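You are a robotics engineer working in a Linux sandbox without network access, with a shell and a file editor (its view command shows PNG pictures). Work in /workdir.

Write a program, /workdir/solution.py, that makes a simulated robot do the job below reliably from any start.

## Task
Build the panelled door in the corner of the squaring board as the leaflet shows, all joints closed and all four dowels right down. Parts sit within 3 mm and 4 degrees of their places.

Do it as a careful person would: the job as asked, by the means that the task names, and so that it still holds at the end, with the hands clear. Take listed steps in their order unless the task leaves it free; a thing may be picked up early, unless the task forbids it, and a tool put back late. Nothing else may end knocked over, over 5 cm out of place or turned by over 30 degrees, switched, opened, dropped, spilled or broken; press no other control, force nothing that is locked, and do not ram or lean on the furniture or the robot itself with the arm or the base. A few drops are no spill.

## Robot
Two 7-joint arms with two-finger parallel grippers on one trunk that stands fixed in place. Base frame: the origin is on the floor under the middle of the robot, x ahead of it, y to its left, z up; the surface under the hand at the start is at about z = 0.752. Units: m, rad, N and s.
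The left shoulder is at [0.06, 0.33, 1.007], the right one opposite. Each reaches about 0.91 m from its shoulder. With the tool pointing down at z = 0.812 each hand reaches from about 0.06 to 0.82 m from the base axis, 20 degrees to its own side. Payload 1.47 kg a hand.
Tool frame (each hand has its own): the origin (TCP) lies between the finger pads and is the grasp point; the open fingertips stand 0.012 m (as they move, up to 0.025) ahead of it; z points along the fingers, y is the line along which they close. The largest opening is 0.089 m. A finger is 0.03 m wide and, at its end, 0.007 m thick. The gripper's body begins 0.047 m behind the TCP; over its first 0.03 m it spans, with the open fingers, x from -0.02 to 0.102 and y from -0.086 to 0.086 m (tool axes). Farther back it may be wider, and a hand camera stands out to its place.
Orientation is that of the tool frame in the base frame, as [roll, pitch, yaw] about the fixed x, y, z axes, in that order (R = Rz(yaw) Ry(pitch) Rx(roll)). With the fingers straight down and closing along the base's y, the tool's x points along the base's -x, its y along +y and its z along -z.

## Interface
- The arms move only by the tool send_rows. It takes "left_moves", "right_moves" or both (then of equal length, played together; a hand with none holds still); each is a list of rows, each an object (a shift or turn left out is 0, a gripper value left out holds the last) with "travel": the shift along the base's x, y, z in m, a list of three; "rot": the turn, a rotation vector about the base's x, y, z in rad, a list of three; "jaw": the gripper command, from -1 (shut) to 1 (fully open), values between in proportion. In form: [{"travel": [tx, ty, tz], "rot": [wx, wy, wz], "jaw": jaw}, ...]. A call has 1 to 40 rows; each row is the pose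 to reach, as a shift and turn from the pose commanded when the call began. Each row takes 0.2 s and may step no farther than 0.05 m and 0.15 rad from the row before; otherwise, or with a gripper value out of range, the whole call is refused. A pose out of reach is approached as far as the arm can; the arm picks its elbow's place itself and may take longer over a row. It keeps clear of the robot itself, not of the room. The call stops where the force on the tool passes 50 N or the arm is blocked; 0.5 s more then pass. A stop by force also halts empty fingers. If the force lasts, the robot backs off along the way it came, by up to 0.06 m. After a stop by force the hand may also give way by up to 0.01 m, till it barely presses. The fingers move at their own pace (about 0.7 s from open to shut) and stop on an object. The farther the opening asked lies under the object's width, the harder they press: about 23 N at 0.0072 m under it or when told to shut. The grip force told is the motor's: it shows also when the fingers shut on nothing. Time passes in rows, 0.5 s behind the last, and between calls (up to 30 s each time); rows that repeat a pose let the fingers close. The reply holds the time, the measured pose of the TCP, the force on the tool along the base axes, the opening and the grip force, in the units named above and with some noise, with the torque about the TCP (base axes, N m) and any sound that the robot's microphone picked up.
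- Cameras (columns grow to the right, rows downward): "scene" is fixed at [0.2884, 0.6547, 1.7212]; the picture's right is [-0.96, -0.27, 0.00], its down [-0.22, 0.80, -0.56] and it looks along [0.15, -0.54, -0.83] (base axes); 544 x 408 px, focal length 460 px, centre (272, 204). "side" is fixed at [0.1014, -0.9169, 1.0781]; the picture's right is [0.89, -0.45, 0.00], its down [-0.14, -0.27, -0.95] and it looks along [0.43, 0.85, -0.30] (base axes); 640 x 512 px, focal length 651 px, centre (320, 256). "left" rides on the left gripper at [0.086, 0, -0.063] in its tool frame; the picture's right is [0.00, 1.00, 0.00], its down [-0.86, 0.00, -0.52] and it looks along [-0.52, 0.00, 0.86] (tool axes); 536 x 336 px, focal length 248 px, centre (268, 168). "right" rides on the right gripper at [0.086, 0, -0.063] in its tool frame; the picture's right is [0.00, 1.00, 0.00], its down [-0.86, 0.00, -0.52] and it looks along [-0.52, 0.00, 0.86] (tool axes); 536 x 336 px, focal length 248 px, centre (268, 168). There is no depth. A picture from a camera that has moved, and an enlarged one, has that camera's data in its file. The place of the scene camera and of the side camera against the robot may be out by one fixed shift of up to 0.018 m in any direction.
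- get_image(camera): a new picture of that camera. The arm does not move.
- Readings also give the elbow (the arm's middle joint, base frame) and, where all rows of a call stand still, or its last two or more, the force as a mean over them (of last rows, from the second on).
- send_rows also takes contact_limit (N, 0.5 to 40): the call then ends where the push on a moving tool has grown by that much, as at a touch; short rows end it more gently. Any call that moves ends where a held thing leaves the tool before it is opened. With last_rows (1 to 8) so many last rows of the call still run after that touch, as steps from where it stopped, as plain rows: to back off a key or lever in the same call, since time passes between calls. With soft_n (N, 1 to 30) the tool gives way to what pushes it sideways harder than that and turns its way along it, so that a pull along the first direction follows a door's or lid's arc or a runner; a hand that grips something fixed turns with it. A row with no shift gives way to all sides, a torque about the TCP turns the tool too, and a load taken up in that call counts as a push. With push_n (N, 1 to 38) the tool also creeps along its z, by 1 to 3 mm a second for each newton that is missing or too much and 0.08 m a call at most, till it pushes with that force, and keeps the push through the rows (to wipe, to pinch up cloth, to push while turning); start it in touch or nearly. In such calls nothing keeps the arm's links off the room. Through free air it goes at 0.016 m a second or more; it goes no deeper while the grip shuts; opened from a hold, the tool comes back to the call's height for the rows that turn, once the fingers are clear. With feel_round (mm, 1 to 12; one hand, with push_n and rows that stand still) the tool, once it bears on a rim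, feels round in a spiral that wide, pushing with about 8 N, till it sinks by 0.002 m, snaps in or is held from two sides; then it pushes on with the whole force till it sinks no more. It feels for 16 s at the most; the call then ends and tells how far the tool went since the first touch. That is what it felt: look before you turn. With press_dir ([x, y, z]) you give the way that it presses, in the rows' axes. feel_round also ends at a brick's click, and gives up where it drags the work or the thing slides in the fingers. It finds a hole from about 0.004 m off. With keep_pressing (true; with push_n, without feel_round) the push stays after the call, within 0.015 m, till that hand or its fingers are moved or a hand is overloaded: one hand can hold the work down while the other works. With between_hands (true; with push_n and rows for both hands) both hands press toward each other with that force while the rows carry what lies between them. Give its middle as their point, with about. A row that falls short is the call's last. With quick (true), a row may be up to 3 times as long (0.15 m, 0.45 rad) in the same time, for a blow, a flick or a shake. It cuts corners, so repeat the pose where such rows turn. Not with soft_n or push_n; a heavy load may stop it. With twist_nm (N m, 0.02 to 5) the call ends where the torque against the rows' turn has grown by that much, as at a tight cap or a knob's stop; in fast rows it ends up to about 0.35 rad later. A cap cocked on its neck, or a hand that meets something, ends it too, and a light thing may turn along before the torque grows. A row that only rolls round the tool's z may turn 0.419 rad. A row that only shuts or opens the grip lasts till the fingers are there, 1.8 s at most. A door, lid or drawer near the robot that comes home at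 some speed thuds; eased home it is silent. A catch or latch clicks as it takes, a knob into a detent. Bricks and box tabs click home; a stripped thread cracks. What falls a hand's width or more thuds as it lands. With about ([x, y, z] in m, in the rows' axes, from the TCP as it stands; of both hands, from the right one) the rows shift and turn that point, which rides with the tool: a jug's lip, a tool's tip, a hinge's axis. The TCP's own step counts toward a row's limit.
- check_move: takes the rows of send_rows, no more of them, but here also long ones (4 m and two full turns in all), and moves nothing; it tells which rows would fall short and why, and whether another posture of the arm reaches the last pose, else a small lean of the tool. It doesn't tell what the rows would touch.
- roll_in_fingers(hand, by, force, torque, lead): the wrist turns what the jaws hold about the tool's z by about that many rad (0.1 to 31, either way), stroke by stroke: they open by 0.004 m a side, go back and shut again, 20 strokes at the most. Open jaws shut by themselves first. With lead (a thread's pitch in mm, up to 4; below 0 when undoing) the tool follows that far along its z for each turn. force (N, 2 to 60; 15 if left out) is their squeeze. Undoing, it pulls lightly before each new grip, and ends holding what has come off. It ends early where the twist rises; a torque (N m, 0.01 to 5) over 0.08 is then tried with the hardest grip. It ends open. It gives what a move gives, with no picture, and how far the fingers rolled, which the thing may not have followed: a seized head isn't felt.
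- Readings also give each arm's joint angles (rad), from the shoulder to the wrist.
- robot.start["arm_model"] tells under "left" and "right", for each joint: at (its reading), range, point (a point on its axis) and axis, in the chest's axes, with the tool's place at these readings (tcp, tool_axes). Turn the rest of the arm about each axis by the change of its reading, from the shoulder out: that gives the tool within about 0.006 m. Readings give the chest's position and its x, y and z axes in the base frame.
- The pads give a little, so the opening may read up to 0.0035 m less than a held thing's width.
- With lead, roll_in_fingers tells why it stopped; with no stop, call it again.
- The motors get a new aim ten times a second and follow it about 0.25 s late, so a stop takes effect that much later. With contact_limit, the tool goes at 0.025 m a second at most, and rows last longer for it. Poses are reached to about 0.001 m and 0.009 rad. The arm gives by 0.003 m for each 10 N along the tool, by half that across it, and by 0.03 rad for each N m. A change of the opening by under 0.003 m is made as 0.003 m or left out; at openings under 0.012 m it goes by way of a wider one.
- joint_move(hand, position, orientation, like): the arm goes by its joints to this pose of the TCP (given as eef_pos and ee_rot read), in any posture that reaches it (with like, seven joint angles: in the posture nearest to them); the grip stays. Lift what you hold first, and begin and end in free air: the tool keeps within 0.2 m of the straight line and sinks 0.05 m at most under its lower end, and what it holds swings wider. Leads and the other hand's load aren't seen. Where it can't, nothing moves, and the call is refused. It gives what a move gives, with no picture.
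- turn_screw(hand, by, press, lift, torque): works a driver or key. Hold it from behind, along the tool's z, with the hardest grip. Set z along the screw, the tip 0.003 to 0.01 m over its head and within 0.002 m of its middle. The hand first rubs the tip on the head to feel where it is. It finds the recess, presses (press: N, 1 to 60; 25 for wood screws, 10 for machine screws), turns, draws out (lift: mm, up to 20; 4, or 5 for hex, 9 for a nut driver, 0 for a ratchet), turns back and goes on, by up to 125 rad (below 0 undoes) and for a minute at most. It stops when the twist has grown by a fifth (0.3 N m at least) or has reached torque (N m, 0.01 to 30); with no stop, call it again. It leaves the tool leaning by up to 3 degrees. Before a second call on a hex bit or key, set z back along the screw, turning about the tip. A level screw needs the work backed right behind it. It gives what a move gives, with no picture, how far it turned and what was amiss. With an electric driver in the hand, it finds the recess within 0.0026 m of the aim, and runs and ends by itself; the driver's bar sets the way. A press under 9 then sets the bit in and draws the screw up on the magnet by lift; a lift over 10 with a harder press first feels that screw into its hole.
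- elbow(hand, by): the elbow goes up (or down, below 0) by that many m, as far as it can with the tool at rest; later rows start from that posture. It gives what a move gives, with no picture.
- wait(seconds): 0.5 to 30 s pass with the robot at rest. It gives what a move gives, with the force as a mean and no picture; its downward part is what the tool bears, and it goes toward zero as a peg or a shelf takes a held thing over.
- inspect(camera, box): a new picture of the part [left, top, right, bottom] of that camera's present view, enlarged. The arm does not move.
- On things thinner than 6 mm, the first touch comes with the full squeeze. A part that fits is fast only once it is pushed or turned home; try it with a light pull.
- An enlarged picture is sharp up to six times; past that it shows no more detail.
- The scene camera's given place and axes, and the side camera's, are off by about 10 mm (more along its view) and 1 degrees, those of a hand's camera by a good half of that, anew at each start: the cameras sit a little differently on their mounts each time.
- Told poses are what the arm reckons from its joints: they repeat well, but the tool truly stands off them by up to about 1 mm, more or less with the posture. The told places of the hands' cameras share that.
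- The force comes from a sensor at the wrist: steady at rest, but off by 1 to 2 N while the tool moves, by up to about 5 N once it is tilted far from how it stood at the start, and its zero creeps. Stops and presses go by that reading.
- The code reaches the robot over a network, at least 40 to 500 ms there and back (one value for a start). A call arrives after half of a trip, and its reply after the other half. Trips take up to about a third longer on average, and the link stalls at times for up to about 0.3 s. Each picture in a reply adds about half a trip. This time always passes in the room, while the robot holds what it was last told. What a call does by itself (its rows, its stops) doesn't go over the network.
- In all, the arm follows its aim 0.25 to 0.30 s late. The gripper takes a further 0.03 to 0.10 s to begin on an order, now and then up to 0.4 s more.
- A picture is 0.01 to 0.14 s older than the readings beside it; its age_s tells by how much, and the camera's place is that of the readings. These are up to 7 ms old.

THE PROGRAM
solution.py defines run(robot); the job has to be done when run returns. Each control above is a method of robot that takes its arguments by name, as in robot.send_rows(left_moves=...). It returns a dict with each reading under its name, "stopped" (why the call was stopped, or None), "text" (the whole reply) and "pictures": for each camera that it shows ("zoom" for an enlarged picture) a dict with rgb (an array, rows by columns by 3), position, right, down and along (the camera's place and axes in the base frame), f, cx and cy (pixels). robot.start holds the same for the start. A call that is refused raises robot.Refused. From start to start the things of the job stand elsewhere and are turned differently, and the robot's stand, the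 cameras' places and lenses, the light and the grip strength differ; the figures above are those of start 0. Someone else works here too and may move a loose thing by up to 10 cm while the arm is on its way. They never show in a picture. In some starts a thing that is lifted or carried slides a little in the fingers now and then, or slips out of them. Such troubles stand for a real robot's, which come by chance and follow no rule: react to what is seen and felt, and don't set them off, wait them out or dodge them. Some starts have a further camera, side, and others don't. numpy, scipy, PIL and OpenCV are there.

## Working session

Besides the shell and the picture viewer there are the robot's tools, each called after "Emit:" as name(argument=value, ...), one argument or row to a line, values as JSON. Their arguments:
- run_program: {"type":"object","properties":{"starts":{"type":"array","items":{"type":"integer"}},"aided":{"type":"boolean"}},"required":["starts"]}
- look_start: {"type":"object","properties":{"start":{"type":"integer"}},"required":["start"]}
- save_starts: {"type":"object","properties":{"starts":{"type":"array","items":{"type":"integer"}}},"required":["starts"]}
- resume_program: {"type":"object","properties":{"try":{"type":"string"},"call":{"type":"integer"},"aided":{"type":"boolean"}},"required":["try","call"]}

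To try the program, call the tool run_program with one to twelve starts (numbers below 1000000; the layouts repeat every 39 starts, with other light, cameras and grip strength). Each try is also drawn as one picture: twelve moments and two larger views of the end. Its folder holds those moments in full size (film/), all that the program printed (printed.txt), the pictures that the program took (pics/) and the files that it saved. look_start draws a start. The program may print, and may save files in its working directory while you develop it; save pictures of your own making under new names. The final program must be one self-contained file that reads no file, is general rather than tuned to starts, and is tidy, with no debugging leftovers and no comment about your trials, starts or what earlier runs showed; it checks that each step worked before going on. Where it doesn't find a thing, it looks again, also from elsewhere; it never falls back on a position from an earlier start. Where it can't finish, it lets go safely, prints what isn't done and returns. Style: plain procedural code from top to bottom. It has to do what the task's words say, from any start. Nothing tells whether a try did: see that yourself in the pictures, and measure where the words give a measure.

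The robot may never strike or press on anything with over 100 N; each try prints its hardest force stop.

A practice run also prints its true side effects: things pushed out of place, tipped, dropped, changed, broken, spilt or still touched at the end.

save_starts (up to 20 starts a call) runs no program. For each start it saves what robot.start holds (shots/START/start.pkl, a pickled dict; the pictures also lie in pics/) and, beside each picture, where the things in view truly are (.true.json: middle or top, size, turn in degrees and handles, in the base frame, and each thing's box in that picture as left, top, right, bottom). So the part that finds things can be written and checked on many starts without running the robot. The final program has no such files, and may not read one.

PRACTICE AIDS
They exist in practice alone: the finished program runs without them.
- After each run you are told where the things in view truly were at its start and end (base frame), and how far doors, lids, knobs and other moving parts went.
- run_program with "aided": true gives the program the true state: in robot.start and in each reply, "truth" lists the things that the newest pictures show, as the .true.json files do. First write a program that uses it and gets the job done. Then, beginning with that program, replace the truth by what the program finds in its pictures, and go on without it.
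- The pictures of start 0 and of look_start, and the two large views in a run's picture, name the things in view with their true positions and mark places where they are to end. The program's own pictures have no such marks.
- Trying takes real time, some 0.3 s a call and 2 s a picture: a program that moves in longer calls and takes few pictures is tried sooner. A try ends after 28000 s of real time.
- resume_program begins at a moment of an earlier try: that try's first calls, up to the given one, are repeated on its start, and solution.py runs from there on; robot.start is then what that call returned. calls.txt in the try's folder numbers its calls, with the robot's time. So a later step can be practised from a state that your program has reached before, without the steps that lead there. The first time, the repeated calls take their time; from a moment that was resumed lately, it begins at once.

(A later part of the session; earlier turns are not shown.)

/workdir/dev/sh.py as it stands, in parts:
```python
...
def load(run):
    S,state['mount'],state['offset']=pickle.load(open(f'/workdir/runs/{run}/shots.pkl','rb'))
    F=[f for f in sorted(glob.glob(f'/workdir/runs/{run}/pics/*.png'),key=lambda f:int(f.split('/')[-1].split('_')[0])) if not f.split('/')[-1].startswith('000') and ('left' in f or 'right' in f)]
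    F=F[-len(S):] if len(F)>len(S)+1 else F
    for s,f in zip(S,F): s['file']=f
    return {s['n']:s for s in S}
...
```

Emit:
run_program(
  starts=[32,33,34,35,36,37,38,303,140,66,67,68],
)

```text
start 32: the program ran to its end; ended at 1094 s after 737 calls; force stops 0; side effects: none; picture: runs/037_start32/film.png
truly, at the start (base frame, m): door stile middle [0.479, 0.154, 0.75], turned 8.0 degrees; end rail middle [0.436, 0.498, 0.75], turned -108.0 degrees; short muntin middle [0.502, -0.342, 0.75], turned -179.0 degrees; raised panel middle [0.462, -0.269, 0.75], turned 2.0 degrees; raised panel middle [0.359, -0.275, 0.75], turned 86.0 degrees; door stile middle [0.549, 0.237, 0.75], turned 2.0 degrees; end rail middle [0.755, 0.396, 0.75], turned 172.0 degrees; short muntin middle [0.759, -0.411, 0.75], turned -71.0 degrees; raised panel middle [0.53, -0.493, 0.75], turned 75.0 degrees; raised panel middle [0.375, -0.4, 0.75], turned -57.0 degrees; lock rail middle [0.631, -0.362, 0.75], turned 0.0 degrees; walnut dowel middle [0.543, 0.359, 0.771], turned -83.0 degrees; walnut dowel middle [0.587, 0.364, 0.771], turned -83.0 degrees; walnut dowel middle [0.549, 0.315, 0.771], turned -83.0 degrees; walnut dowel middle [0.593, 0.321, 0.771], turned -83.0 degrees; peg holder middle [0.568, 0.34, 0.752], turned -83.0 degrees
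truly, at the end (base frame, m): door stile middle [0.626, -0.05, 0.762], turned -90.0 degrees; end rail middle [0.546, 0.075, 0.762], turned -90.0 degrees; short muntin middle [0.545, 0.013, 0.762], turned -90.0 degrees; raised panel middle [0.583, 0.013, 0.762], turned 90.0 degrees; raised panel middle [0.583, -0.112, 0.762], turned 90.0 degrees; door stile middle [0.465, -0.05, 0.762], turned 90.0 degrees; end rail middle [0.545, -0.174, 0.762], turned 90.0 degrees; short muntin middle [0.546, -0.112, 0.762], turned 90.0 degrees; raised panel middle [0.507, -0.111, 0.762], turned -90.0 degrees; raised panel middle [0.507, 0.014, 0.762], turned 90.0 degrees; lock rail middle [0.546, -0.049, 0.762], turned 90.0 degrees; walnut dowel middle [0.469, 0.076, 0.777], turned -120.0 degrees; walnut dowel middle [0.621, 0.075, 0.777], turned -114.0 degrees; walnut dowel middle [0.469, -0.174, 0.777], turned -153.0 degrees; walnut dowel middle [0.622, -0.174, 0.777], turned -119.0 degrees; peg holder middle [0.566, 0.34, 0.752], turned -82.0 degrees

start 33: the program ran to its end; ended at 1375 s after 747 calls; force stops 0; side effects: none; picture: runs/037_start33/film.png
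truly, at the start (base frame, m): door stile middle [0.686, 0.24, 0.75], turned 172.0 degrees; end rail middle [0.473, 0.24, 0.75], turned -21.0 degrees; short muntin middle [0.682, -0.311, 0.75], turned -89.0 degrees; raised panel middle [0.557, -0.286, 0.75], turned -99.0 degrees; raised panel middle [0.457, -0.326, 0.75], turned -94.0 degrees; door stile middle [0.722, 0.487, 0.75], turned 174.0 degrees; end rail middle [0.566, 0.401, 0.75], turned -95.0 degrees; short muntin middle [0.726, -0.411, 0.75], turned 172.0 degrees; raised panel middle [0.584, -0.457, 0.75], turned -68.0 degrees; raised panel middle [0.472, -0.474, 0.75], turned 118.0 degrees; lock rail middle [0.836, -0.323, 0.75], turned 83.0 degrees; walnut dowel middle [0.782, 0.39, 0.771], turned -119.0 degrees; walnut dowel middle [0.82, 0.369, 0.771], turned -119.0 degrees; walnut dowel middle [0.761, 0.352, 0.771], turned -119.0 degrees; walnut dowel middle [0.799, 0.33, 0.771], turned -119.0 degrees
truly, at the end (base frame, m): door stile middle [0.726, -0.05, 0.762], turned -90.0 degrees; end rail middle [0.646, 0.075, 0.762], turned -90.0 degrees; short muntin middle [0.646, 0.013, 0.762], turned -90.0 degrees; raised panel middle [0.683, 0.012, 0.762], turned -90.0 degrees; raised panel middle [0.684, -0.113, 0.762], turned -90.0 degrees; door stile middle [0.565, -0.05, 0.762], turned 90.0 degrees; end rail middle [0.645, -0.174, 0.762], turned 90.0 degrees; short muntin middle [0.645, -0.112, 0.762], turned -90.0 degrees; raised panel middle [0.607, 0.012, 0.762], turned 90.0 degrees; raised panel middle [0.608, -0.112, 0.762], turned -90.0 degrees; lock rail middle [0.645, -0.05, 0.762], turned 90.0 degrees; walnut dowel middle [0.569, 0.076, 0.777], turned -150.0 degrees; walnut dowel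 middle [0.721, 0.075, 0.777], turned -152.0 degrees; walnut dowel middle [0.721, -0.175, 0.777], turned 172.0 degrees; walnut dowel middle [0.569, -0.175, 0.777], turned 180.0 degrees

start 34: the program ran to its end; ended at 1317 s after 792 calls; force stops 0; side effects: none; picture: runs/037_start34/film.png
truly, at the start (base frame, m): door stile middle [0.587, 0.253, 0.75], turned -1.0 degrees; end rail middle [0.861, 0.391, 0.75], turned -167.0 degrees; short muntin middle [0.745, -0.207, 0.75], turned 103.0 degrees; raised panel middle [0.528, -0.182, 0.75], turned 113.0 degrees; raised panel middle [0.419, -0.233, 0.75], turned -93.0 degrees; door stile middle [0.536, 0.337, 0.75], turned -9.0 degrees; end rail middle [0.496, 0.536, 0.75], turned -54.0 degrees; short muntin middle [0.663, -0.399, 0.75], turned -19.0 degrees; raised panel middle [0.575, -0.302, 0.75], turned -92.0 degrees; raised panel middle [0.466, -0.378, 0.75], turned 146.0 degrees; lock rail middle [0.672, -0.262, 0.75], turned -4.0 degrees; walnut dowel middle [0.636, 0.507, 0.771], turned -94.0 degrees; walnut dowel middle [0.68, 0.504, 0.771], turned -94.0 degrees; walnut dowel middle [0.633, 0.463, 0.771], turned -94.0 degrees; walnut dowel middle [0.677, 0.46, 0.771], turned -94.0 degrees
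truly, at the end (base frame, m): door stile middle [0.515, 0.05, 0.762], turned 90.0 degrees; end rail middle [0.595, -0.074, 0.762], turned 90.0 degrees; short muntin middle [0.595, 0.113, 0.762], turned -90.0 degrees; raised panel middle [0.632, 0.112, 0.762], turned -90.0 degrees; raised panel middle [0.633, -0.012, 0.762], turned -90.0 degrees; door stile middle [0.676, 0.05, 0.762], turned -90.0 degrees; end rail middle [0.596, 0.175, 0.762], turned -90.0 degrees; short muntin middle [0.595, -0.012, 0.762], turned 90.0 degrees; raised panel middle [0.557, 0.112, 0.762], turned -90.0 degrees; raised panel middle [0.557, -0.012, 0.762], turned -90.0 degrees; lock rail middle [0.596, 0.05, 0.762], turned -90.0 degrees; walnut dowel middle [0.52, 0.176, 0.777], turned -153.0 degrees; walnut dowel middle [0.671, 0.175, 0.777], turned -86.0 degrees; walnut dowel middle [0.519, -0.074, 0.777], turned -117.0 degrees; walnut dowel middle [0.671, -0.075, 0.777], turned -117.0 degrees; peg holder middle [0.655, 0.485, 0.752], turned -93.0 degrees

start 35: the program ran to its end; ended at 1105 s after 698 calls; force stops 0; side effects: none; picture: runs/037_start35/film.png
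truly, at the start (base frame, m): door stile middle [0.472, 0.183, 0.75], turned -179.0 degrees; end rail middle [0.586, 0.447, 0.75], turned 88.0 degrees; short muntin middle [0.539, -0.28, 0.75], turned -88.0 degrees; raised panel middle [0.476, -0.287, 0.75], turned -91.0 degrees; raised panel middle [0.371, -0.293, 0.75], turned -95.0 degrees; door stile middle [0.572, 0.257, 0.75], turned 0.0 degrees; end rail middle [0.383, 0.424, 0.75], turned -13.0 degrees; short muntin middle [0.649, -0.245, 0.75], turned 46.0 degrees; raised panel middle [0.551, -0.54, 0.75], turned -121.0 degrees; raised panel middle [0.39, -0.432, 0.75], turned 91.0 degrees; lock rail middle [0.697, -0.378, 0.75], turned -126.0 degrees; walnut dowel middle [0.614, 0.362, 0.771], turned -71.0 degrees; walnut dowel middle [0.655, 0.376, 0.771], turned -71.0 degrees; walnut dowel middle [0.628, 0.32, 0.771], turned -71.0 degrees; walnut dowel middle [0.67, 0.335, 0.771], turned -71.0 degrees; peg holder middle [0.642, 0.348, 0.752], turned -71.0 degrees
truly, at the end (base frame, m): door stile middle [0.626, -0.05, 0.762], turned -90.0 degrees; end rail middle [0.545, -0.174, 0.762], turned 90.0 degrees; short muntin middle [0.545, -0.112, 0.762], turned -90.0 degrees; raised panel middle [0.507, 0.013, 0.762], turned -90.0 degrees; raised panel middle [0.582, 0.013, 0.762], turned -90.0 degrees; door stile middle [0.465, -0.049, 0.762], turned 90.0 degrees; end rail middle [0.546, 0.075, 0.762], turned -90.0 degrees; short muntin middle [0.545, 0.013, 0.762], turned 90.0 degrees; raised panel middle [0.507, -0.112, 0.762], turned -90.0 degrees; raised panel middle [0.583, -0.112, 0.762], turned -90.0 degrees; lock rail middle [0.545, -0.05, 0.762], turned -90.0 degrees; walnut dowel middle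 [0.469, 0.075, 0.777], turned -120.0 degrees; walnut dowel middle [0.621, 0.075, 0.777], turned -118.0 degrees; walnut dowel middle [0.469, -0.175, 0.777], turned -149.0 degrees; walnut dowel middle [0.621, -0.174, 0.777], turned -117.0 degrees; peg holder middle [0.64, 0.348, 0.752], turned -70.0 degrees

start 36: the program ran to its end; ended at 1294 s after 735 calls; force stops 0; side effects: none; picture: runs/037_start36/film.png
truly, at the start (base frame, m): door stile middle [0.654, 0.108, 0.75], turned 0.0 degrees; end rail middle [0.511, 0.254, 0.75], turned -91.0 degrees; short muntin middle [0.802, -0.361, 0.75], turned 22.0 degrees; raised panel middle [0.566, -0.377, 0.75], turned -83.0 degrees; raised panel middle [0.455, -0.381, 0.75], turned -91.0 degrees; door stile middle [0.675, 0.188, 0.75], turned -1.0 degrees; end rail middle [0.561, 0.34, 0.75], turned -83.0 degrees; short muntin middle [0.643, -0.45, 0.75], turned 102.0 degrees; raised panel middle [0.572, -0.589, 0.75], turned -109.0 degrees; raised panel middle [0.476, -0.536, 0.75], turned 100.0 degrees; lock rail middle [0.715, -0.4, 0.75], turned 0.0 degrees; walnut dowel middle [0.693, 0.312, 0.771], turned -79.0 degrees; walnut dowel middle [0.736, 0.321, 0.771], turned -79.0 degrees; walnut dowel middle [0.701, 0.269, 0.771], turned -79.0 degrees; walnut dowel middle [0.744, 0.278, 0.771], turned -79.0 degrees
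truly, at the end (base frame, m): door stile middle [0.565, -0.099, 0.762], turned 90.0 degrees; end rail middle [0.645, 0.025, 0.762], turned -90.0 degrees; short muntin middle [0.645, -0.162, 0.762], turned 90.0 degrees; raised panel middle [0.683, -0.038, 0.762], turned 90.0 degrees; raised panel middle [0.683, -0.163, 0.762], turned 90.0 degrees; door stile middle [0.726, -0.1, 0.762], turned -90.0 degrees; end rail middle [0.645, -0.224, 0.762], turned 90.0 degrees; short muntin middle [0.645, -0.037, 0.762], turned -90.0 degrees; raised panel middle [0.607, -0.162, 0.762], turned 90.0 degrees; raised panel middle [0.607, -0.038, 0.762], turned -90.0 degrees; lock rail middle [0.645, -0.1, 0.762], turned 90.0 degrees; walnut dowel middle [0.721, -0.225, 0.777], turned -121.0 degrees; walnut dowel middle [0.721, 0.025, 0.777], turned -117.0 degrees; walnut dowel middle [0.57, -0.225, 0.777], turned -134.0 degrees; walnut dowel middle [0.57, 0.025, 0.777], turned -120.0 degrees

start 37: the program ran to its end; ended at 1066 s after 689 calls; force stops 0; side effects: none; picture: runs/037_start37/film.png
truly, at the start (base frame, m): door stile middle [0.509, 0.169, 0.75], turned -3.0 degrees; end rail middle [0.456, 0.325, 0.75], turned -95.0 degrees; short muntin middle [0.584, -0.314, 0.75], turned -43.0 degrees; raised panel middle [0.475, -0.274, 0.75], turned -93.0 degrees; raised panel middle [0.365, -0.287, 0.75], turned -96.0 degrees; door stile middle [0.495, 0.251, 0.75], turned 3.0 degrees; end rail middle [0.428, 0.472, 0.75], turned -35.0 degrees; short muntin middle [0.676, -0.299, 0.75], turned -79.0 degrees; raised panel middle [0.476, -0.434, 0.75], turned -82.0 degrees; raised panel middle [0.388, -0.435, 0.75], turned -100.0 degrees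; lock rail middle [0.527, -0.555, 0.75], turned 68.0 degrees; walnut dowel middle [0.594, 0.404, 0.771], turned -90.0 degrees; walnut dowel middle [0.638, 0.404, 0.771], turned -90.0 degrees; walnut dowel middle [0.594, 0.36, 0.771], turned -90.0 degrees; walnut dowel middle [0.638, 0.36, 0.771], turned -90.0 degrees; peg holder middle [0.616, 0.382, 0.752], turned -90.0 degrees
truly, at the end (base frame, m): door stile middle [0.626, -0.05, 0.762], turned -90.0 degrees; end rail middle [0.546, 0.075, 0.762], turned -90.0 degrees; short muntin middle [0.545, 0.013, 0.762], turned 90.0 degrees; raised panel middle [0.583, 0.013, 0.762], turned -90.0 degrees; raised panel middle [0.584, -0.112, 0.762], turned -90.0 degrees; door stile middle [0.465, -0.05, 0.762], turned 90.0 degrees; end rail middle [0.545, -0.174, 0.762], turned 90.0 degrees; short muntin middle [0.546, -0.112, 0.762], turned 90.0 degrees; raised panel middle [0.508, 0.012, 0.762], turned 90.0 degrees; raised panel middle [0.507, -0.112, 0.762], turned 90.0 degrees; lock rail middle [0.545, -0.049, 0.762], turned 90.0 degrees; walnut dowel middle [0.47, 0.075, 0.777], turned -119.0 degrees; walnut dowel middle [0.621, 0.075, 0.777], turned -116.0 degrees; walnut dowel middle [0.47, -0.174, 0.777], turned -152.0 degrees; walnut dowel middle [0.621, -0.174, 0.777], turned -118.0 degrees; peg holder middle [0.615, 0.384, 0.752], turned -90.0 degrees

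start 38: the program ran to its end; ended at 1295 s after 729 calls; force stops 0; side effects: none; picture: runs/037_start38/film.png
truly, at the start (base frame, m): door stile middle [0.704, 0.123, 0.75], turned 88.0 degrees; end rail middle [0.41, 0.219, 0.75], turned -83.0 degrees; short muntin middle [0.534, -0.376, 0.75], turned -73.0 degrees; raised panel middle [0.45, -0.378, 0.75], turned -88.0 degrees; raised panel middle [0.35, -0.375, 0.75], turned -91.0 degrees; door stile middle [0.479, 0.117, 0.75], turned -171.0 degrees; end rail middle [0.576, 0.399, 0.75], turned -79.0 degrees; short muntin middle [0.539, -0.538, 0.75], turned 102.0 degrees; raised panel middle [0.451, -0.509, 0.75], turned -88.0 degrees; raised panel middle [0.365, -0.518, 0.75], turned -88.0 degrees; lock rail middle [0.635, -0.458, 0.75], turned -173.0 degrees; walnut dowel middle [0.578, 0.283, 0.771], turned -88.0 degrees; walnut dowel middle [0.622, 0.284, 0.771], turned -88.0 degrees; walnut dowel middle [0.58, 0.239, 0.771], turned -88.0 degrees; walnut dowel middle [0.624, 0.24, 0.771], turned -88.0 degrees; peg holder middle [0.601, 0.262, 0.752], turned -88.0 degrees
truly, at the end (base frame, m): door stile middle [0.465, -0.15, 0.762], turned 90.0 degrees; end rail middle [0.545, -0.025, 0.762], turned -90.0 degrees; short muntin middle [0.546, -0.087, 0.762], turned 90.0 degrees; raised panel middle [0.583, -0.088, 0.762], turned 90.0 degrees; raised panel middle [0.583, -0.212, 0.762], turned 90.0 degrees; door stile middle [0.626, -0.15, 0.762], turned -90.0 degrees; end rail middle [0.545, -0.274, 0.762], turned 90.0 degrees; short muntin middle [0.546, -0.212, 0.762], turned -90.0 degrees; raised panel middle [0.508, -0.088, 0.762], turned 90.0 degrees;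 raised panel middle [0.508, -0.212, 0.762], turned 89.0 degrees; lock rail middle [0.545, -0.149, 0.762], turned -90.0 degrees; walnut dowel middle [0.47, -0.024, 0.777], turned -120.0 degrees; walnut dowel middle [0.622, -0.025, 0.777], turned -115.0 degrees; walnut dowel middle [0.47, -0.275, 0.777], turned -153.0 degrees; walnut dowel middle [0.621, -0.275, 0.777], turned -153.0 degrees

start 303: the program ran to its end; ended at 1214 s after 771 calls; force stops 0; side effects: none; picture: runs/037_start303/film.png
truly, at the start (base frame, m): door stile middle [0.762, 0.177, 0.75], turned 0.0 degrees; end rail middle [0.585, 0.314, 0.75], turned -90.0 degrees; short muntin middle [0.808, -0.25, 0.75], turned -168.0 degrees; raised panel middle [0.661, -0.278, 0.75], turned -5.0 degrees; raised panel middle [0.51, -0.313, 0.75], turned 37.0 degrees; door stile middle [0.627, 0.238, 0.75], turned 1.0 degrees; end rail middle [0.544, 0.475, 0.75], turned -15.0 degrees; short muntin middle [0.654, -0.5, 0.75], turned -141.0 degrees; raised panel middle [0.625, -0.378, 0.75], turned 92.0 degrees; raised panel middle [0.505, -0.492, 0.75], turned -103.0 degrees; lock rail middle [0.767, -0.427, 0.75], turned -160.0 degrees; walnut dowel middle [0.67, 0.43, 0.771], turned -108.0 degrees; walnut dowel middle [0.711, 0.417, 0.771], turned -108.0 degrees; walnut dowel middle [0.656, 0.388, 0.771], turned -108.0 degrees; walnut dowel middle [0.698, 0.375, 0.771], turned -108.0 degrees
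truly, at the end (base frame, m): door stile middle [0.615, -0.049, 0.762], turned 90.0 degrees; end rail middle [0.696, 0.075, 0.762], turned -90.0 degrees; short muntin middle [0.695, 0.013, 0.762], turned -90.0 degrees; raised panel middle [0.733, -0.113, 0.762], turned 90.0 degrees; raised panel middle [0.732, 0.012, 0.762], turned 90.0 degrees; door stile middle [0.776, -0.05, 0.762], turned -90.0 degrees; end rail middle [0.695, -0.174, 0.762], turned 90.0 degrees; short muntin middle [0.695, -0.112, 0.762], turned -90.0 degrees; raised panel middle [0.657, 0.012, 0.762], turned -90.0 degrees; raised panel middle [0.657, -0.112, 0.762], turned 90.0 degrees; lock rail middle [0.695, -0.05, 0.762], turned -90.0 degrees; walnut dowel middle [0.771, 0.075, 0.777], turned -153.0 degrees; walnut dowel middle [0.619, 0.076, 0.777], turned -150.0 degrees; walnut dowel middle [0.771, -0.175, 0.777], turned 170.0 degrees; walnut dowel middle [0.619, -0.174, 0.777], turned 180.0 degrees; peg holder middle [0.68, 0.406, 0.752], turned -108.0 degrees

start 140: the program ran to its end; ended at 1333 s after 806 calls; force stops 0; side effects: none; picture: runs/037_start140/film.png
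truly, at the start (base frame, m): door stile middle [0.682, 0.353, 0.75], turned 59.0 degrees; end rail middle [0.388, 0.186, 0.75], turned 85.0 degrees; short muntin middle [0.604, -0.234, 0.75], turned 80.0 degrees; raised panel middle [0.369, -0.287, 0.75], turned -66.0 degrees; raised panel middle [0.254, -0.31, 0.75], turned -98.0 degrees; door stile middle [0.389, 0.26, 0.75], turned 4.0 degrees; end rail middle [0.426, 0.489, 0.75], turned 104.0 degrees; short muntin middle [0.561, -0.393, 0.75], turned 30.0 degrees; raised panel middle [0.383, -0.419, 0.75], turned -93.0 degrees; raised panel middle [0.282, -0.514, 0.75], turned 130.0 degrees; lock rail middle [0.461, -0.318, 0.75], turned -6.0 degrees; walnut dowel middle [0.416, 0.386, 0.771], turned -91.0 degrees; walnut dowel middle [0.46, 0.385, 0.771], turned -91.0 degrees; walnut dowel middle [0.415, 0.342, 0.771], turned -91.0 degrees; walnut dowel middle [0.459, 0.341, 0.771], turned -91.0 degrees; peg holder middle [0.437, 0.364, 0.752], turned -91.0 degrees
truly, at the end (base frame, m): door stile middle [0.365, -0.049, 0.762], turned 90.0 degrees; end rail middle [0.445, 0.075, 0.762], turned -90.0 degrees; short muntin middle [0.446, 0.013, 0.762], turned 90.0 degrees; raised panel middle [0.484, 0.012, 0.762], turned -90.0 degrees; raised panel middle [0.483, -0.112, 0.762], turned -90.0 degrees; door stile middle [0.526, -0.05, 0.762], turned -90.0 degrees; end rail middle [0.445, -0.174, 0.762], turned 90.0 degrees; short muntin middle [0.446, -0.112, 0.762], turned 90.0 degrees; raised panel middle [0.408, 0.012, 0.762], turned 90.0 degrees; raised panel middle [0.408, -0.112, 0.762], turned -91.0 degrees; lock rail middle [0.445, -0.05, 0.762], turned -90.0 degrees; walnut dowel middle [0.37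, 0.075, 0.777], turned -120.0 degrees; walnut dowel middle [0.521, 0.075, 0.777], turned -138.0 degrees; walnut dowel middle [0.369, -0.175, 0.777], turned -153.0 degrees; walnut dowel middle [0.521, -0.175, 0.777], turned -117.0 degrees; peg holder middle [0.435, 0.364, 0.752], turned -91.0 degrees

start 66: the program ran to its end; ended at 1120 s after 713 calls; force stops 0; side effects: none; picture: runs/037_start66/film.png
truly, at the start (base frame, m): door stile middle [0.553, 0.12, 0.75], turned -5.0 degrees; end rail middle [0.515, 0.315, 0.75], turned -90.0 degrees; short muntin middle [0.672, -0.313, 0.75], turned -100.0 degrees; raised panel middle [0.509, -0.346, 0.75], turned -106.0 degrees; raised panel middle [0.41, -0.325, 0.75], turned -96.0 degrees; door stile middle [0.632, 0.206, 0.75], turned 0.0 degrees; end rail middle [0.516, 0.395, 0.75], turned 80.0 degrees; short muntin middle [0.624, -0.445, 0.75], turned -108.0 degrees; raised panel middle [0.511, -0.571, 0.75], turned -106.0 degrees; raised panel middle [0.408, -0.542, 0.75], turned -104.0 degrees; lock rail middle [0.774, -0.463, 0.75], turned 8.0 degrees; walnut dowel middle [0.657, 0.337, 0.771], turned -69.0 degrees; walnut dowel middle [0.698, 0.353, 0.771], turned -69.0 degrees; walnut dowel middle [0.673, 0.296, 0.771], turned -69.0 degrees; walnut dowel middle [0.714, 0.312, 0.771], turned -69.0 degrees; peg holder middle [0.686, 0.325, 0.752], turned -69.0 degrees
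truly, at the end (base frame, m): door stile middle [0.676, -0.1, 0.762], turned -90.0 degrees; end rail middle [0.596, 0.025, 0.762], turned -90.0 degrees; short muntin middle [0.595, -0.037, 0.762], turned -90.0 degrees; raised panel middle [0.633, -0.162, 0.762], turned -90.0 degrees; raised panel middle [0.633, -0.037, 0.762], turned -90.0 degrees; door stile middle [0.515, -0.099, 0.762], turned 90.0 degrees; end rail middle [0.595, -0.224, 0.762], turned 90.0 degrees; short muntin middle [0.594, -0.162, 0.762], turned -90.0 degrees; raised panel middle [0.557, -0.162, 0.762], turned 90.0 degrees; raised panel middle [0.557, -0.037, 0.762], turned 90.0 degrees; lock rail middle [0.595, -0.1, 0.762], turned 90.0 degrees; walnut dowel middle [0.671, -0.225, 0.777], turned -119.0 degrees; walnut dowel middle [0.671, 0.025, 0.777], turned -120.0 degrees; walnut dowel middle [0.52, -0.225, 0.777], turned -90.0 degrees

start 67: the program ran to its end; ended at 1059 s after 696 calls; force stops 0; side effects: none; picture: runs/037_start67/film.png
truly, at the start (base frame, m): door stile middle [0.55, 0.115, 0.75], turned -2.0 degrees; end rail middle [0.494, 0.265, 0.75], turned -92.0 degrees; short muntin middle [0.602, -0.327, 0.75], turned -90.0 degrees; raised panel middle [0.531, -0.332, 0.75], turned -96.0 degrees; raised panel middle [0.438, -0.333, 0.75], turned -102.0 degrees; door stile middle [0.64, 0.201, 0.75], turned 1.0 degrees; end rail middle [0.51, 0.4, 0.75], turned -121.0 degrees; short muntin middle [0.522, -0.572, 0.75], turned -75.0 degrees; raised panel middle [0.604, -0.452, 0.75], turned 176.0 degrees; raised panel middle [0.439, -0.47, 0.75], turned -78.0 degrees; lock rail middle [0.763, -0.396, 0.75], turned 24.0 degrees; walnut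 dowel middle [0.667, 0.357, 0.771], turned -89.0 degrees; walnut dowel middle [0.711, 0.358, 0.771], turned -89.0 degrees; walnut dowel middle [0.668, 0.313, 0.771], turned -89.0 degrees; walnut dowel middle [0.712, 0.314, 0.771], turned -89.0 degrees; peg holder middle [0.689, 0.336, 0.752], turned -89.0 degrees
truly, at the end (base frame, m): door stile middle [0.676, -0.1, 0.762], turned -90.0 degrees; end rail middle [0.596, 0.025, 0.762], turned -90.0 degrees; short muntin middle [0.595, -0.037, 0.762], turned -90.0 degrees; raised panel middle [0.634, -0.163, 0.762], turned -90.0 degrees; raised panel middle [0.633, -0.037, 0.762], turned -90.0 degrees; door stile middle [0.515, -0.1, 0.762], turned 90.0 degrees; end rail middle [0.595, -0.224, 0.762], turned 90.0 degrees; short muntin middle [0.595, -0.162, 0.762], turned 90.0 degrees; raised panel middle [0.557, -0.038, 0.762], turned -90.0 degrees; raised panel middle [0.557, -0.162, 0.762], turned 90.0 degrees; lock rail middle [0.595, -0.099, 0.762], turned 90.0 degrees; walnut dowel middle [0.52, 0.025, 0.777], turned -116.0 degrees; walnut dowel middle [0.671, 0.025, 0.777], turned -109.0 degrees; walnut dowel middle [0.519, -0.224, 0.777], turned -156.0 degrees; walnut dowel middle [0.671, -0.225, 0.777], turned -117.0 degrees

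start 68: the program ran to its end; ended at 1199 s after 694 calls; force stops 0; side effects: none; picture: runs/037_start68/film.png
truly, at the start (base frame, m): door stile middle [0.534, 0.176, 0.75], turned 177.0 degrees; end rail middle [0.484, 0.343, 0.75], turned -82.0 degrees; short muntin middle [0.654, -0.279, 0.75], turned 107.0 degrees; raised panel middle [0.474, -0.302, 0.75], turned -84.0 degrees; raised panel middle [0.387, -0.286, 0.75], turned -83.0 degrees; door stile middle [0.57, 0.248, 0.75], turned 1.0 degrees; end rail middle [0.514, 0.494, 0.75], turned -52.0 degrees; short muntin middle [0.71, -0.473, 0.75], turned 146.0 degrees; raised panel middle [0.651, -0.378, 0.75], turned 177.0 degrees; raised panel middle [0.457, -0.466, 0.75], turned -58.0 degrees; lock rail middle [0.784, -0.325, 0.75], turned 14.0 degrees; walnut dowel middle [0.615, 0.363, 0.771], turned -93.0 degrees; walnut dowel middle [0.659, 0.361, 0.771], turned -93.0 degrees; walnut dowel middle [0.613, 0.319, 0.771], turned -93.0 degrees; walnut dowel middle [0.657, 0.317, 0.771], turned -93.0 degrees; peg holder middle [0.636, 0.34, 0.752], turned -93.0 degrees
truly, at the end (base frame, m): door stile middle [0.676, -0.05, 0.762], turned -90.0 degrees; end rail middle [0.596, 0.075, 0.762], turned -90.0 degrees; short muntin middle [0.595, 0.013, 0.762], turned -90.0 degrees; raised panel middle [0.633, -0.112, 0.762], turned 91.0 degrees; raised panel middle [0.633, 0.013, 0.762], turned -90.0 degrees; door stile middle [0.515, -0.05, 0.762], turned 90.0 degrees; end rail middle [0.595, -0.174, 0.762], turned 90.0 degrees; short muntin middle [0.595, -0.112, 0.762], turned -90.0 degrees; raised panel middle [0.557, 0.012, 0.762], turned -90.0 degrees; raised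 panel middle [0.557, -0.112, 0.762], turned 90.0 degrees; lock rail middle [0.595, -0.049, 0.762], turned 90.0 degrees; walnut dowel middle [0.52, 0.076, 0.777], turned -121.0 degrees; walnut dowel middle [0.672, 0.075, 0.777], turned -117.0 degrees; walnut dowel middle [0.52, -0.174, 0.777], turned -153.0 degrees; walnut dowel middle [0.671, -0.175, 0.777], turned -117.0 degrees; peg holder middle [0.635, 0.342, 0.752], turned -93.0 degrees
```

View /workdir/runs/037_start66/film.png

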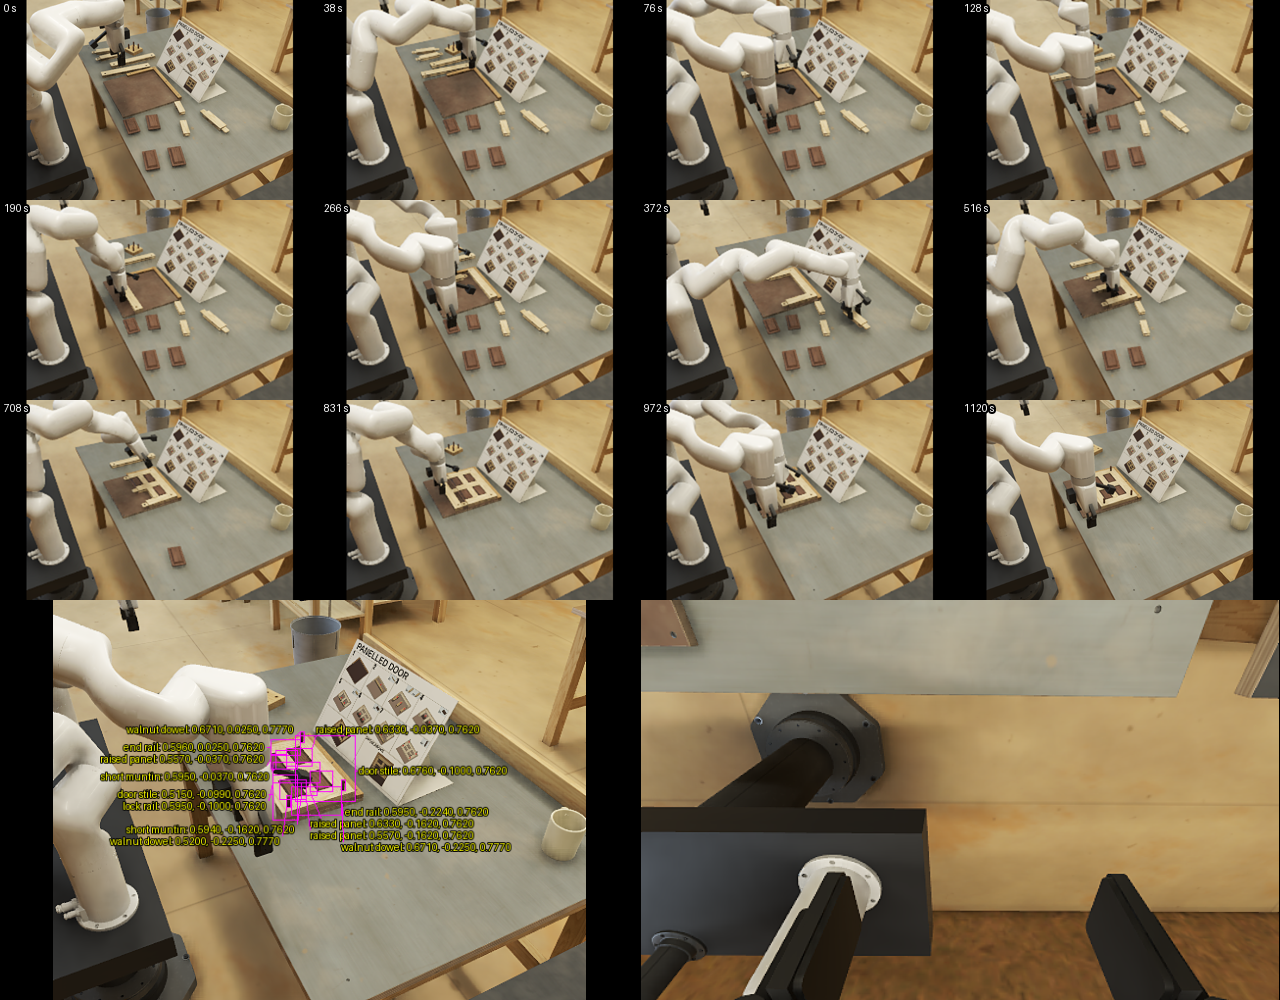

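```bash
cd /workdir; for d in runs/037_*; do echo "== $d: $(cat $d/printed.txt | head -5)"; done; ls runs/037_start66 runs/037_start66/film; ls runs/037_start66/pics | tail -6; tail -5 runs/037_start66/calls.txt
```

```text
== runs/037_start140: 
== runs/037_start303: 
== runs/037_start32: 
== runs/037_start33: 
== runs/037_start34: 
== runs/037_start35: 
== runs/037_start36: 
== runs/037_start37: 
== runs/037_start38: 
== runs/037_start66: 
== runs/037_start67: 
== runs/037_start68: 
runs/037_start66:
calls.txt
film
film.png
pics
printed.txt
solution.py

runs/037_start66/film:
00_0s.png
01_38s.png
02_76s.png
03_128s.png
04_190s.png
05_266s.png
06_372s.png
07_516s.png
08_708s.png
09_831s.png
10_972s.png
11_1120s.png
728_left.json
728_left.png
760_right.json
760_right.png
764_right.json
764_right.png
709 1112.1 s wait
710 1112.2 s get_image
711 1116.5 s joint_move
712 1118.6 s joint_move
713 1119.7 s send_rows
```

View /workdir/runs/037_start66/pics/764_right.png

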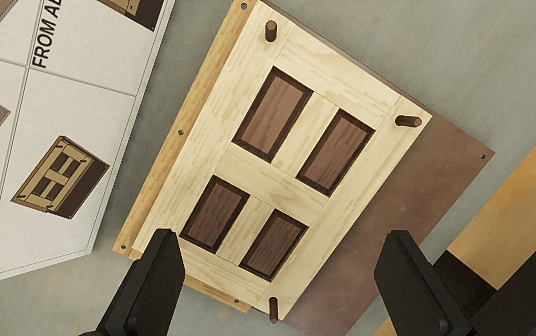

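```bash
cd /workdir && python - <<'E'
import glob,re
from PIL import Image, ImageDraw
ds=sorted(glob.glob('runs/037_*'))
W,H=536,336
im=Image.new('RGB',(W*3,H*4))
for i,d in enumerate(ds):
    ps=sorted(glob.glob(d+'/pics/*.png'),key=lambda p:int(re.findall(r'(\d+)_',p.split('/')[-1])[0]))
    t=Image.open(ps[-1]).convert('RGB').resize((W,H))
    ImageDraw.Draw(t).text((5,5),d+' '+ps[-1].split('/')[-1],fill=(255,0,0))
    im.paste(t,(W*(i%3),H*(i//3)))
im.save('/tmp/ends037.png')
E
```

```text
(no output)
```

View /tmp/ends037.png

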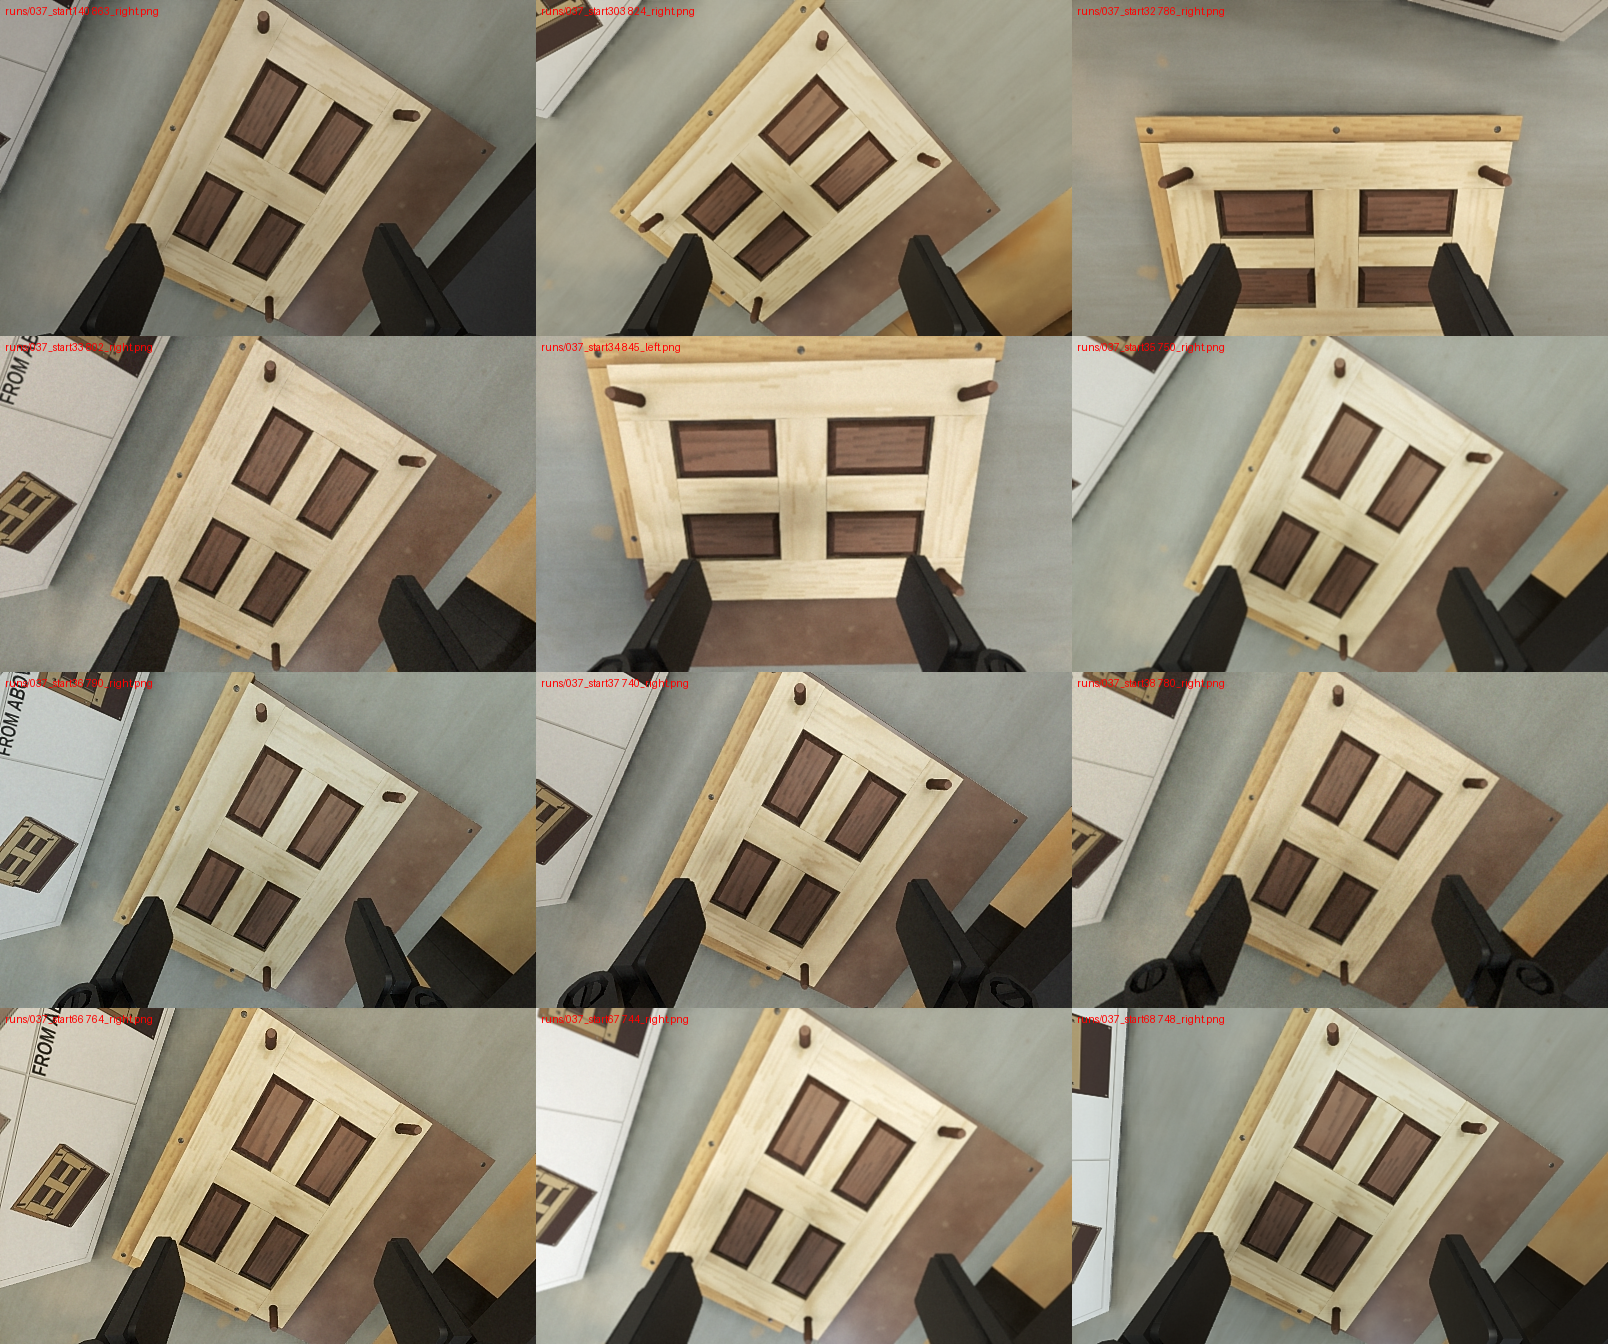

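```bash
cd /workdir && python - <<'E'
import json, numpy as np
from PIL import Image, ImageDraw
out=Image.new('RGB',(1500,1000))
for j,(s,ns) in enumerate((('66',(760,764)),('67',(740,744)))):
  for i,n in enumerate(ns):
    try: c=json.load(open(f'runs/037_start{s}/pics/{n}_right.json'))
    except Exception as e: print(e); continue
    im=Image.open(f'runs/037_start{s}/pics/{n}_right.png').convert('RGB')
    def pr(p):
        d=np.array(p)-c['position']; z=d@c['along']; return c['cx']+c['f']*(d@c['right'])/z, c['cy']+c['f']*(d@c['down'])/z
    a,b=pr((0.52,0.025,0.772)),pr((0.52,0.025,0.802))
    print(s,n,np.round(a,1),np.round(b,1))
    cx,cy=int((a[0]+b[0])/2),int((a[1]+b[1])/2); k=10
    t=im.crop((cx-25,cy-25,cx+25,cy+25)).resize((500,500),Image.BICUBIC); d=ImageDraw.Draw(t)
    for p in (a,b):
        x,y=(p[0]-cx+25)*k,(p[1]-cy+25)*k; d.ellipse((x-4,y-4,x+4,y+4),outline=(0,255,0))
    d.text((5,5),f'{s} {n}',fill=(255,0,0)); out.paste(t,(500*i,500*j))
out.crop((0,0,1000,1000)).save('/tmp/d66.png')
E
for s in 32 33 34 35 36 37 38 303 140 66 67 68; do echo -n "$s: "; ls runs/037_start$s/pics/*.png | wc -l; done; head -30 runs/037_start34/calls.txt
```

```text
66 760 [140.  116.7] [122.7 118.1]
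66 764 [270.  299.7] [270.2 320.7]
67 740 [137.6 116.1] [120.1 117.4]
67 744 [270.1 301.9] [270.2 323.1]
32: 112
33: 111
34: 123
35: 103
36: 110
37: 103
38: 111
303: 111
140: 121
66: 107
67: 103
68: 103
1 4.2 s joint_move
2 5.4 s send_rows
3 8.8 s joint_move
4 9.9 s send_rows
5 11.2 s wait
6 11.4 s get_image
7 13.5 s joint_move
8 14.6 s send_rows
9 15.9 s wait
10 16.1 s get_image
11 18.2 s joint_move
12 19.4 s send_rows
13 20.6 s wait
14 20.9 s get_image
15 23.2 s joint_move
16 24.4 s send_rows
17 25.6 s wait
18 25.9 s get_image
19 32.0 s joint_move
20 33.1 s send_rows
21 34.4 s wait
22 34.6 s get_image
23 37.5 s joint_move
24 38.6 s send_rows
25 39.8 s wait
26 40.1 s get_image
27 42.8 s joint_move
28 44.0 s send_rows
29 45.2 s wait
30 45.4 s get_image
```

View /tmp/d66.png

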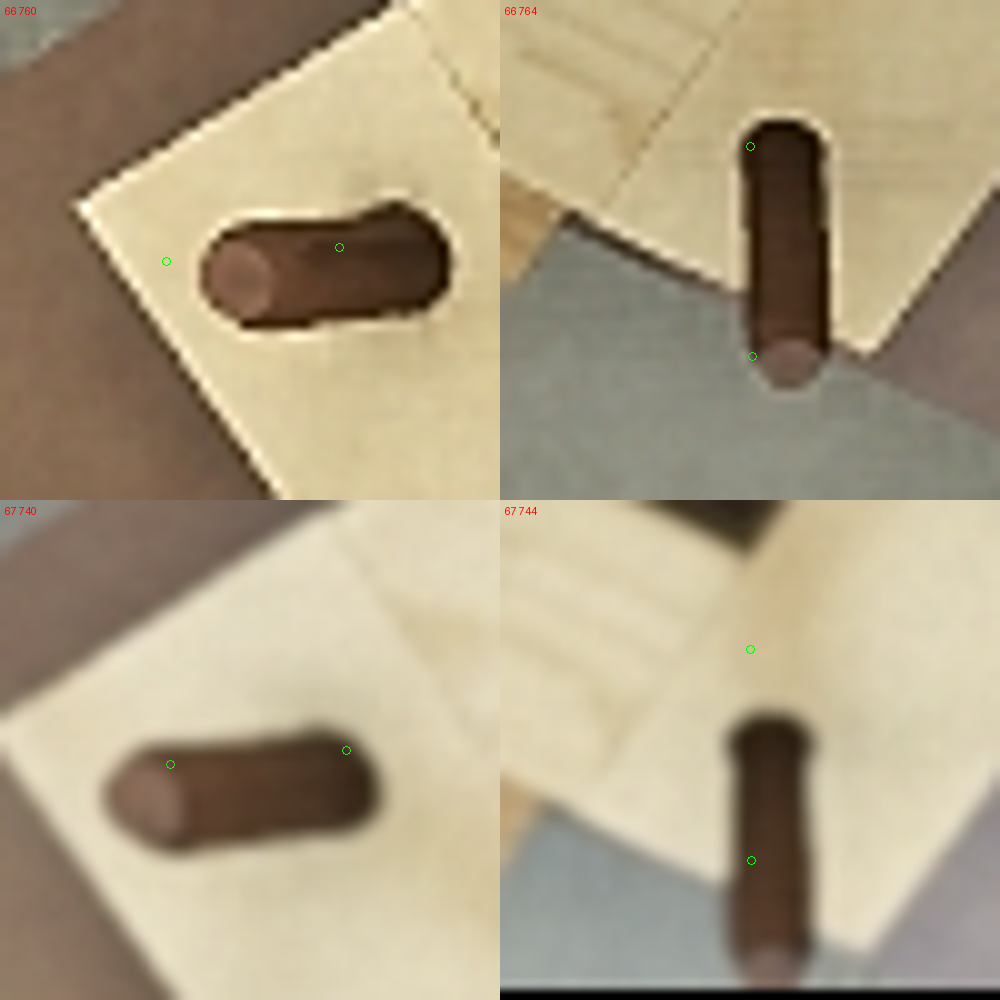

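```bash
cd /workdir && cat > /tmp/sheet.py <<'E'
import glob,re,sys
from PIL import Image, ImageDraw
for s in sys.argv[1:]:
    d=f'runs/{s}'
    ps=sorted(glob.glob(d+'/pics/*.png'),key=lambda p:int(p.split('/')[-1].split('_')[0]))
    ps=[p for p in ps if 'scene' not in p and 'side' not in p][12:]
    W,H,C=200,125,10
    im=Image.new('RGB',(W*C,H*((len(ps)+C-1)//C)))
    for i,p in enumerate(ps):
        t=Image.open(p).convert('RGB').resize((W,H),Image.LANCZOS)
        ImageDraw.Draw(t).text((2,2),p.split('/')[-1][:-4],fill=(255,0,0))
        im.paste(t,(W*(i%C),H*(i//C)))
    im.save(f'/tmp/sheet_{s}.png')
E
python /tmp/sheet.py 037_start34 037_start140 037_start303 037_start32 037_start33 037_start36 037_start38 037_start66
```

```text
(no output)
```

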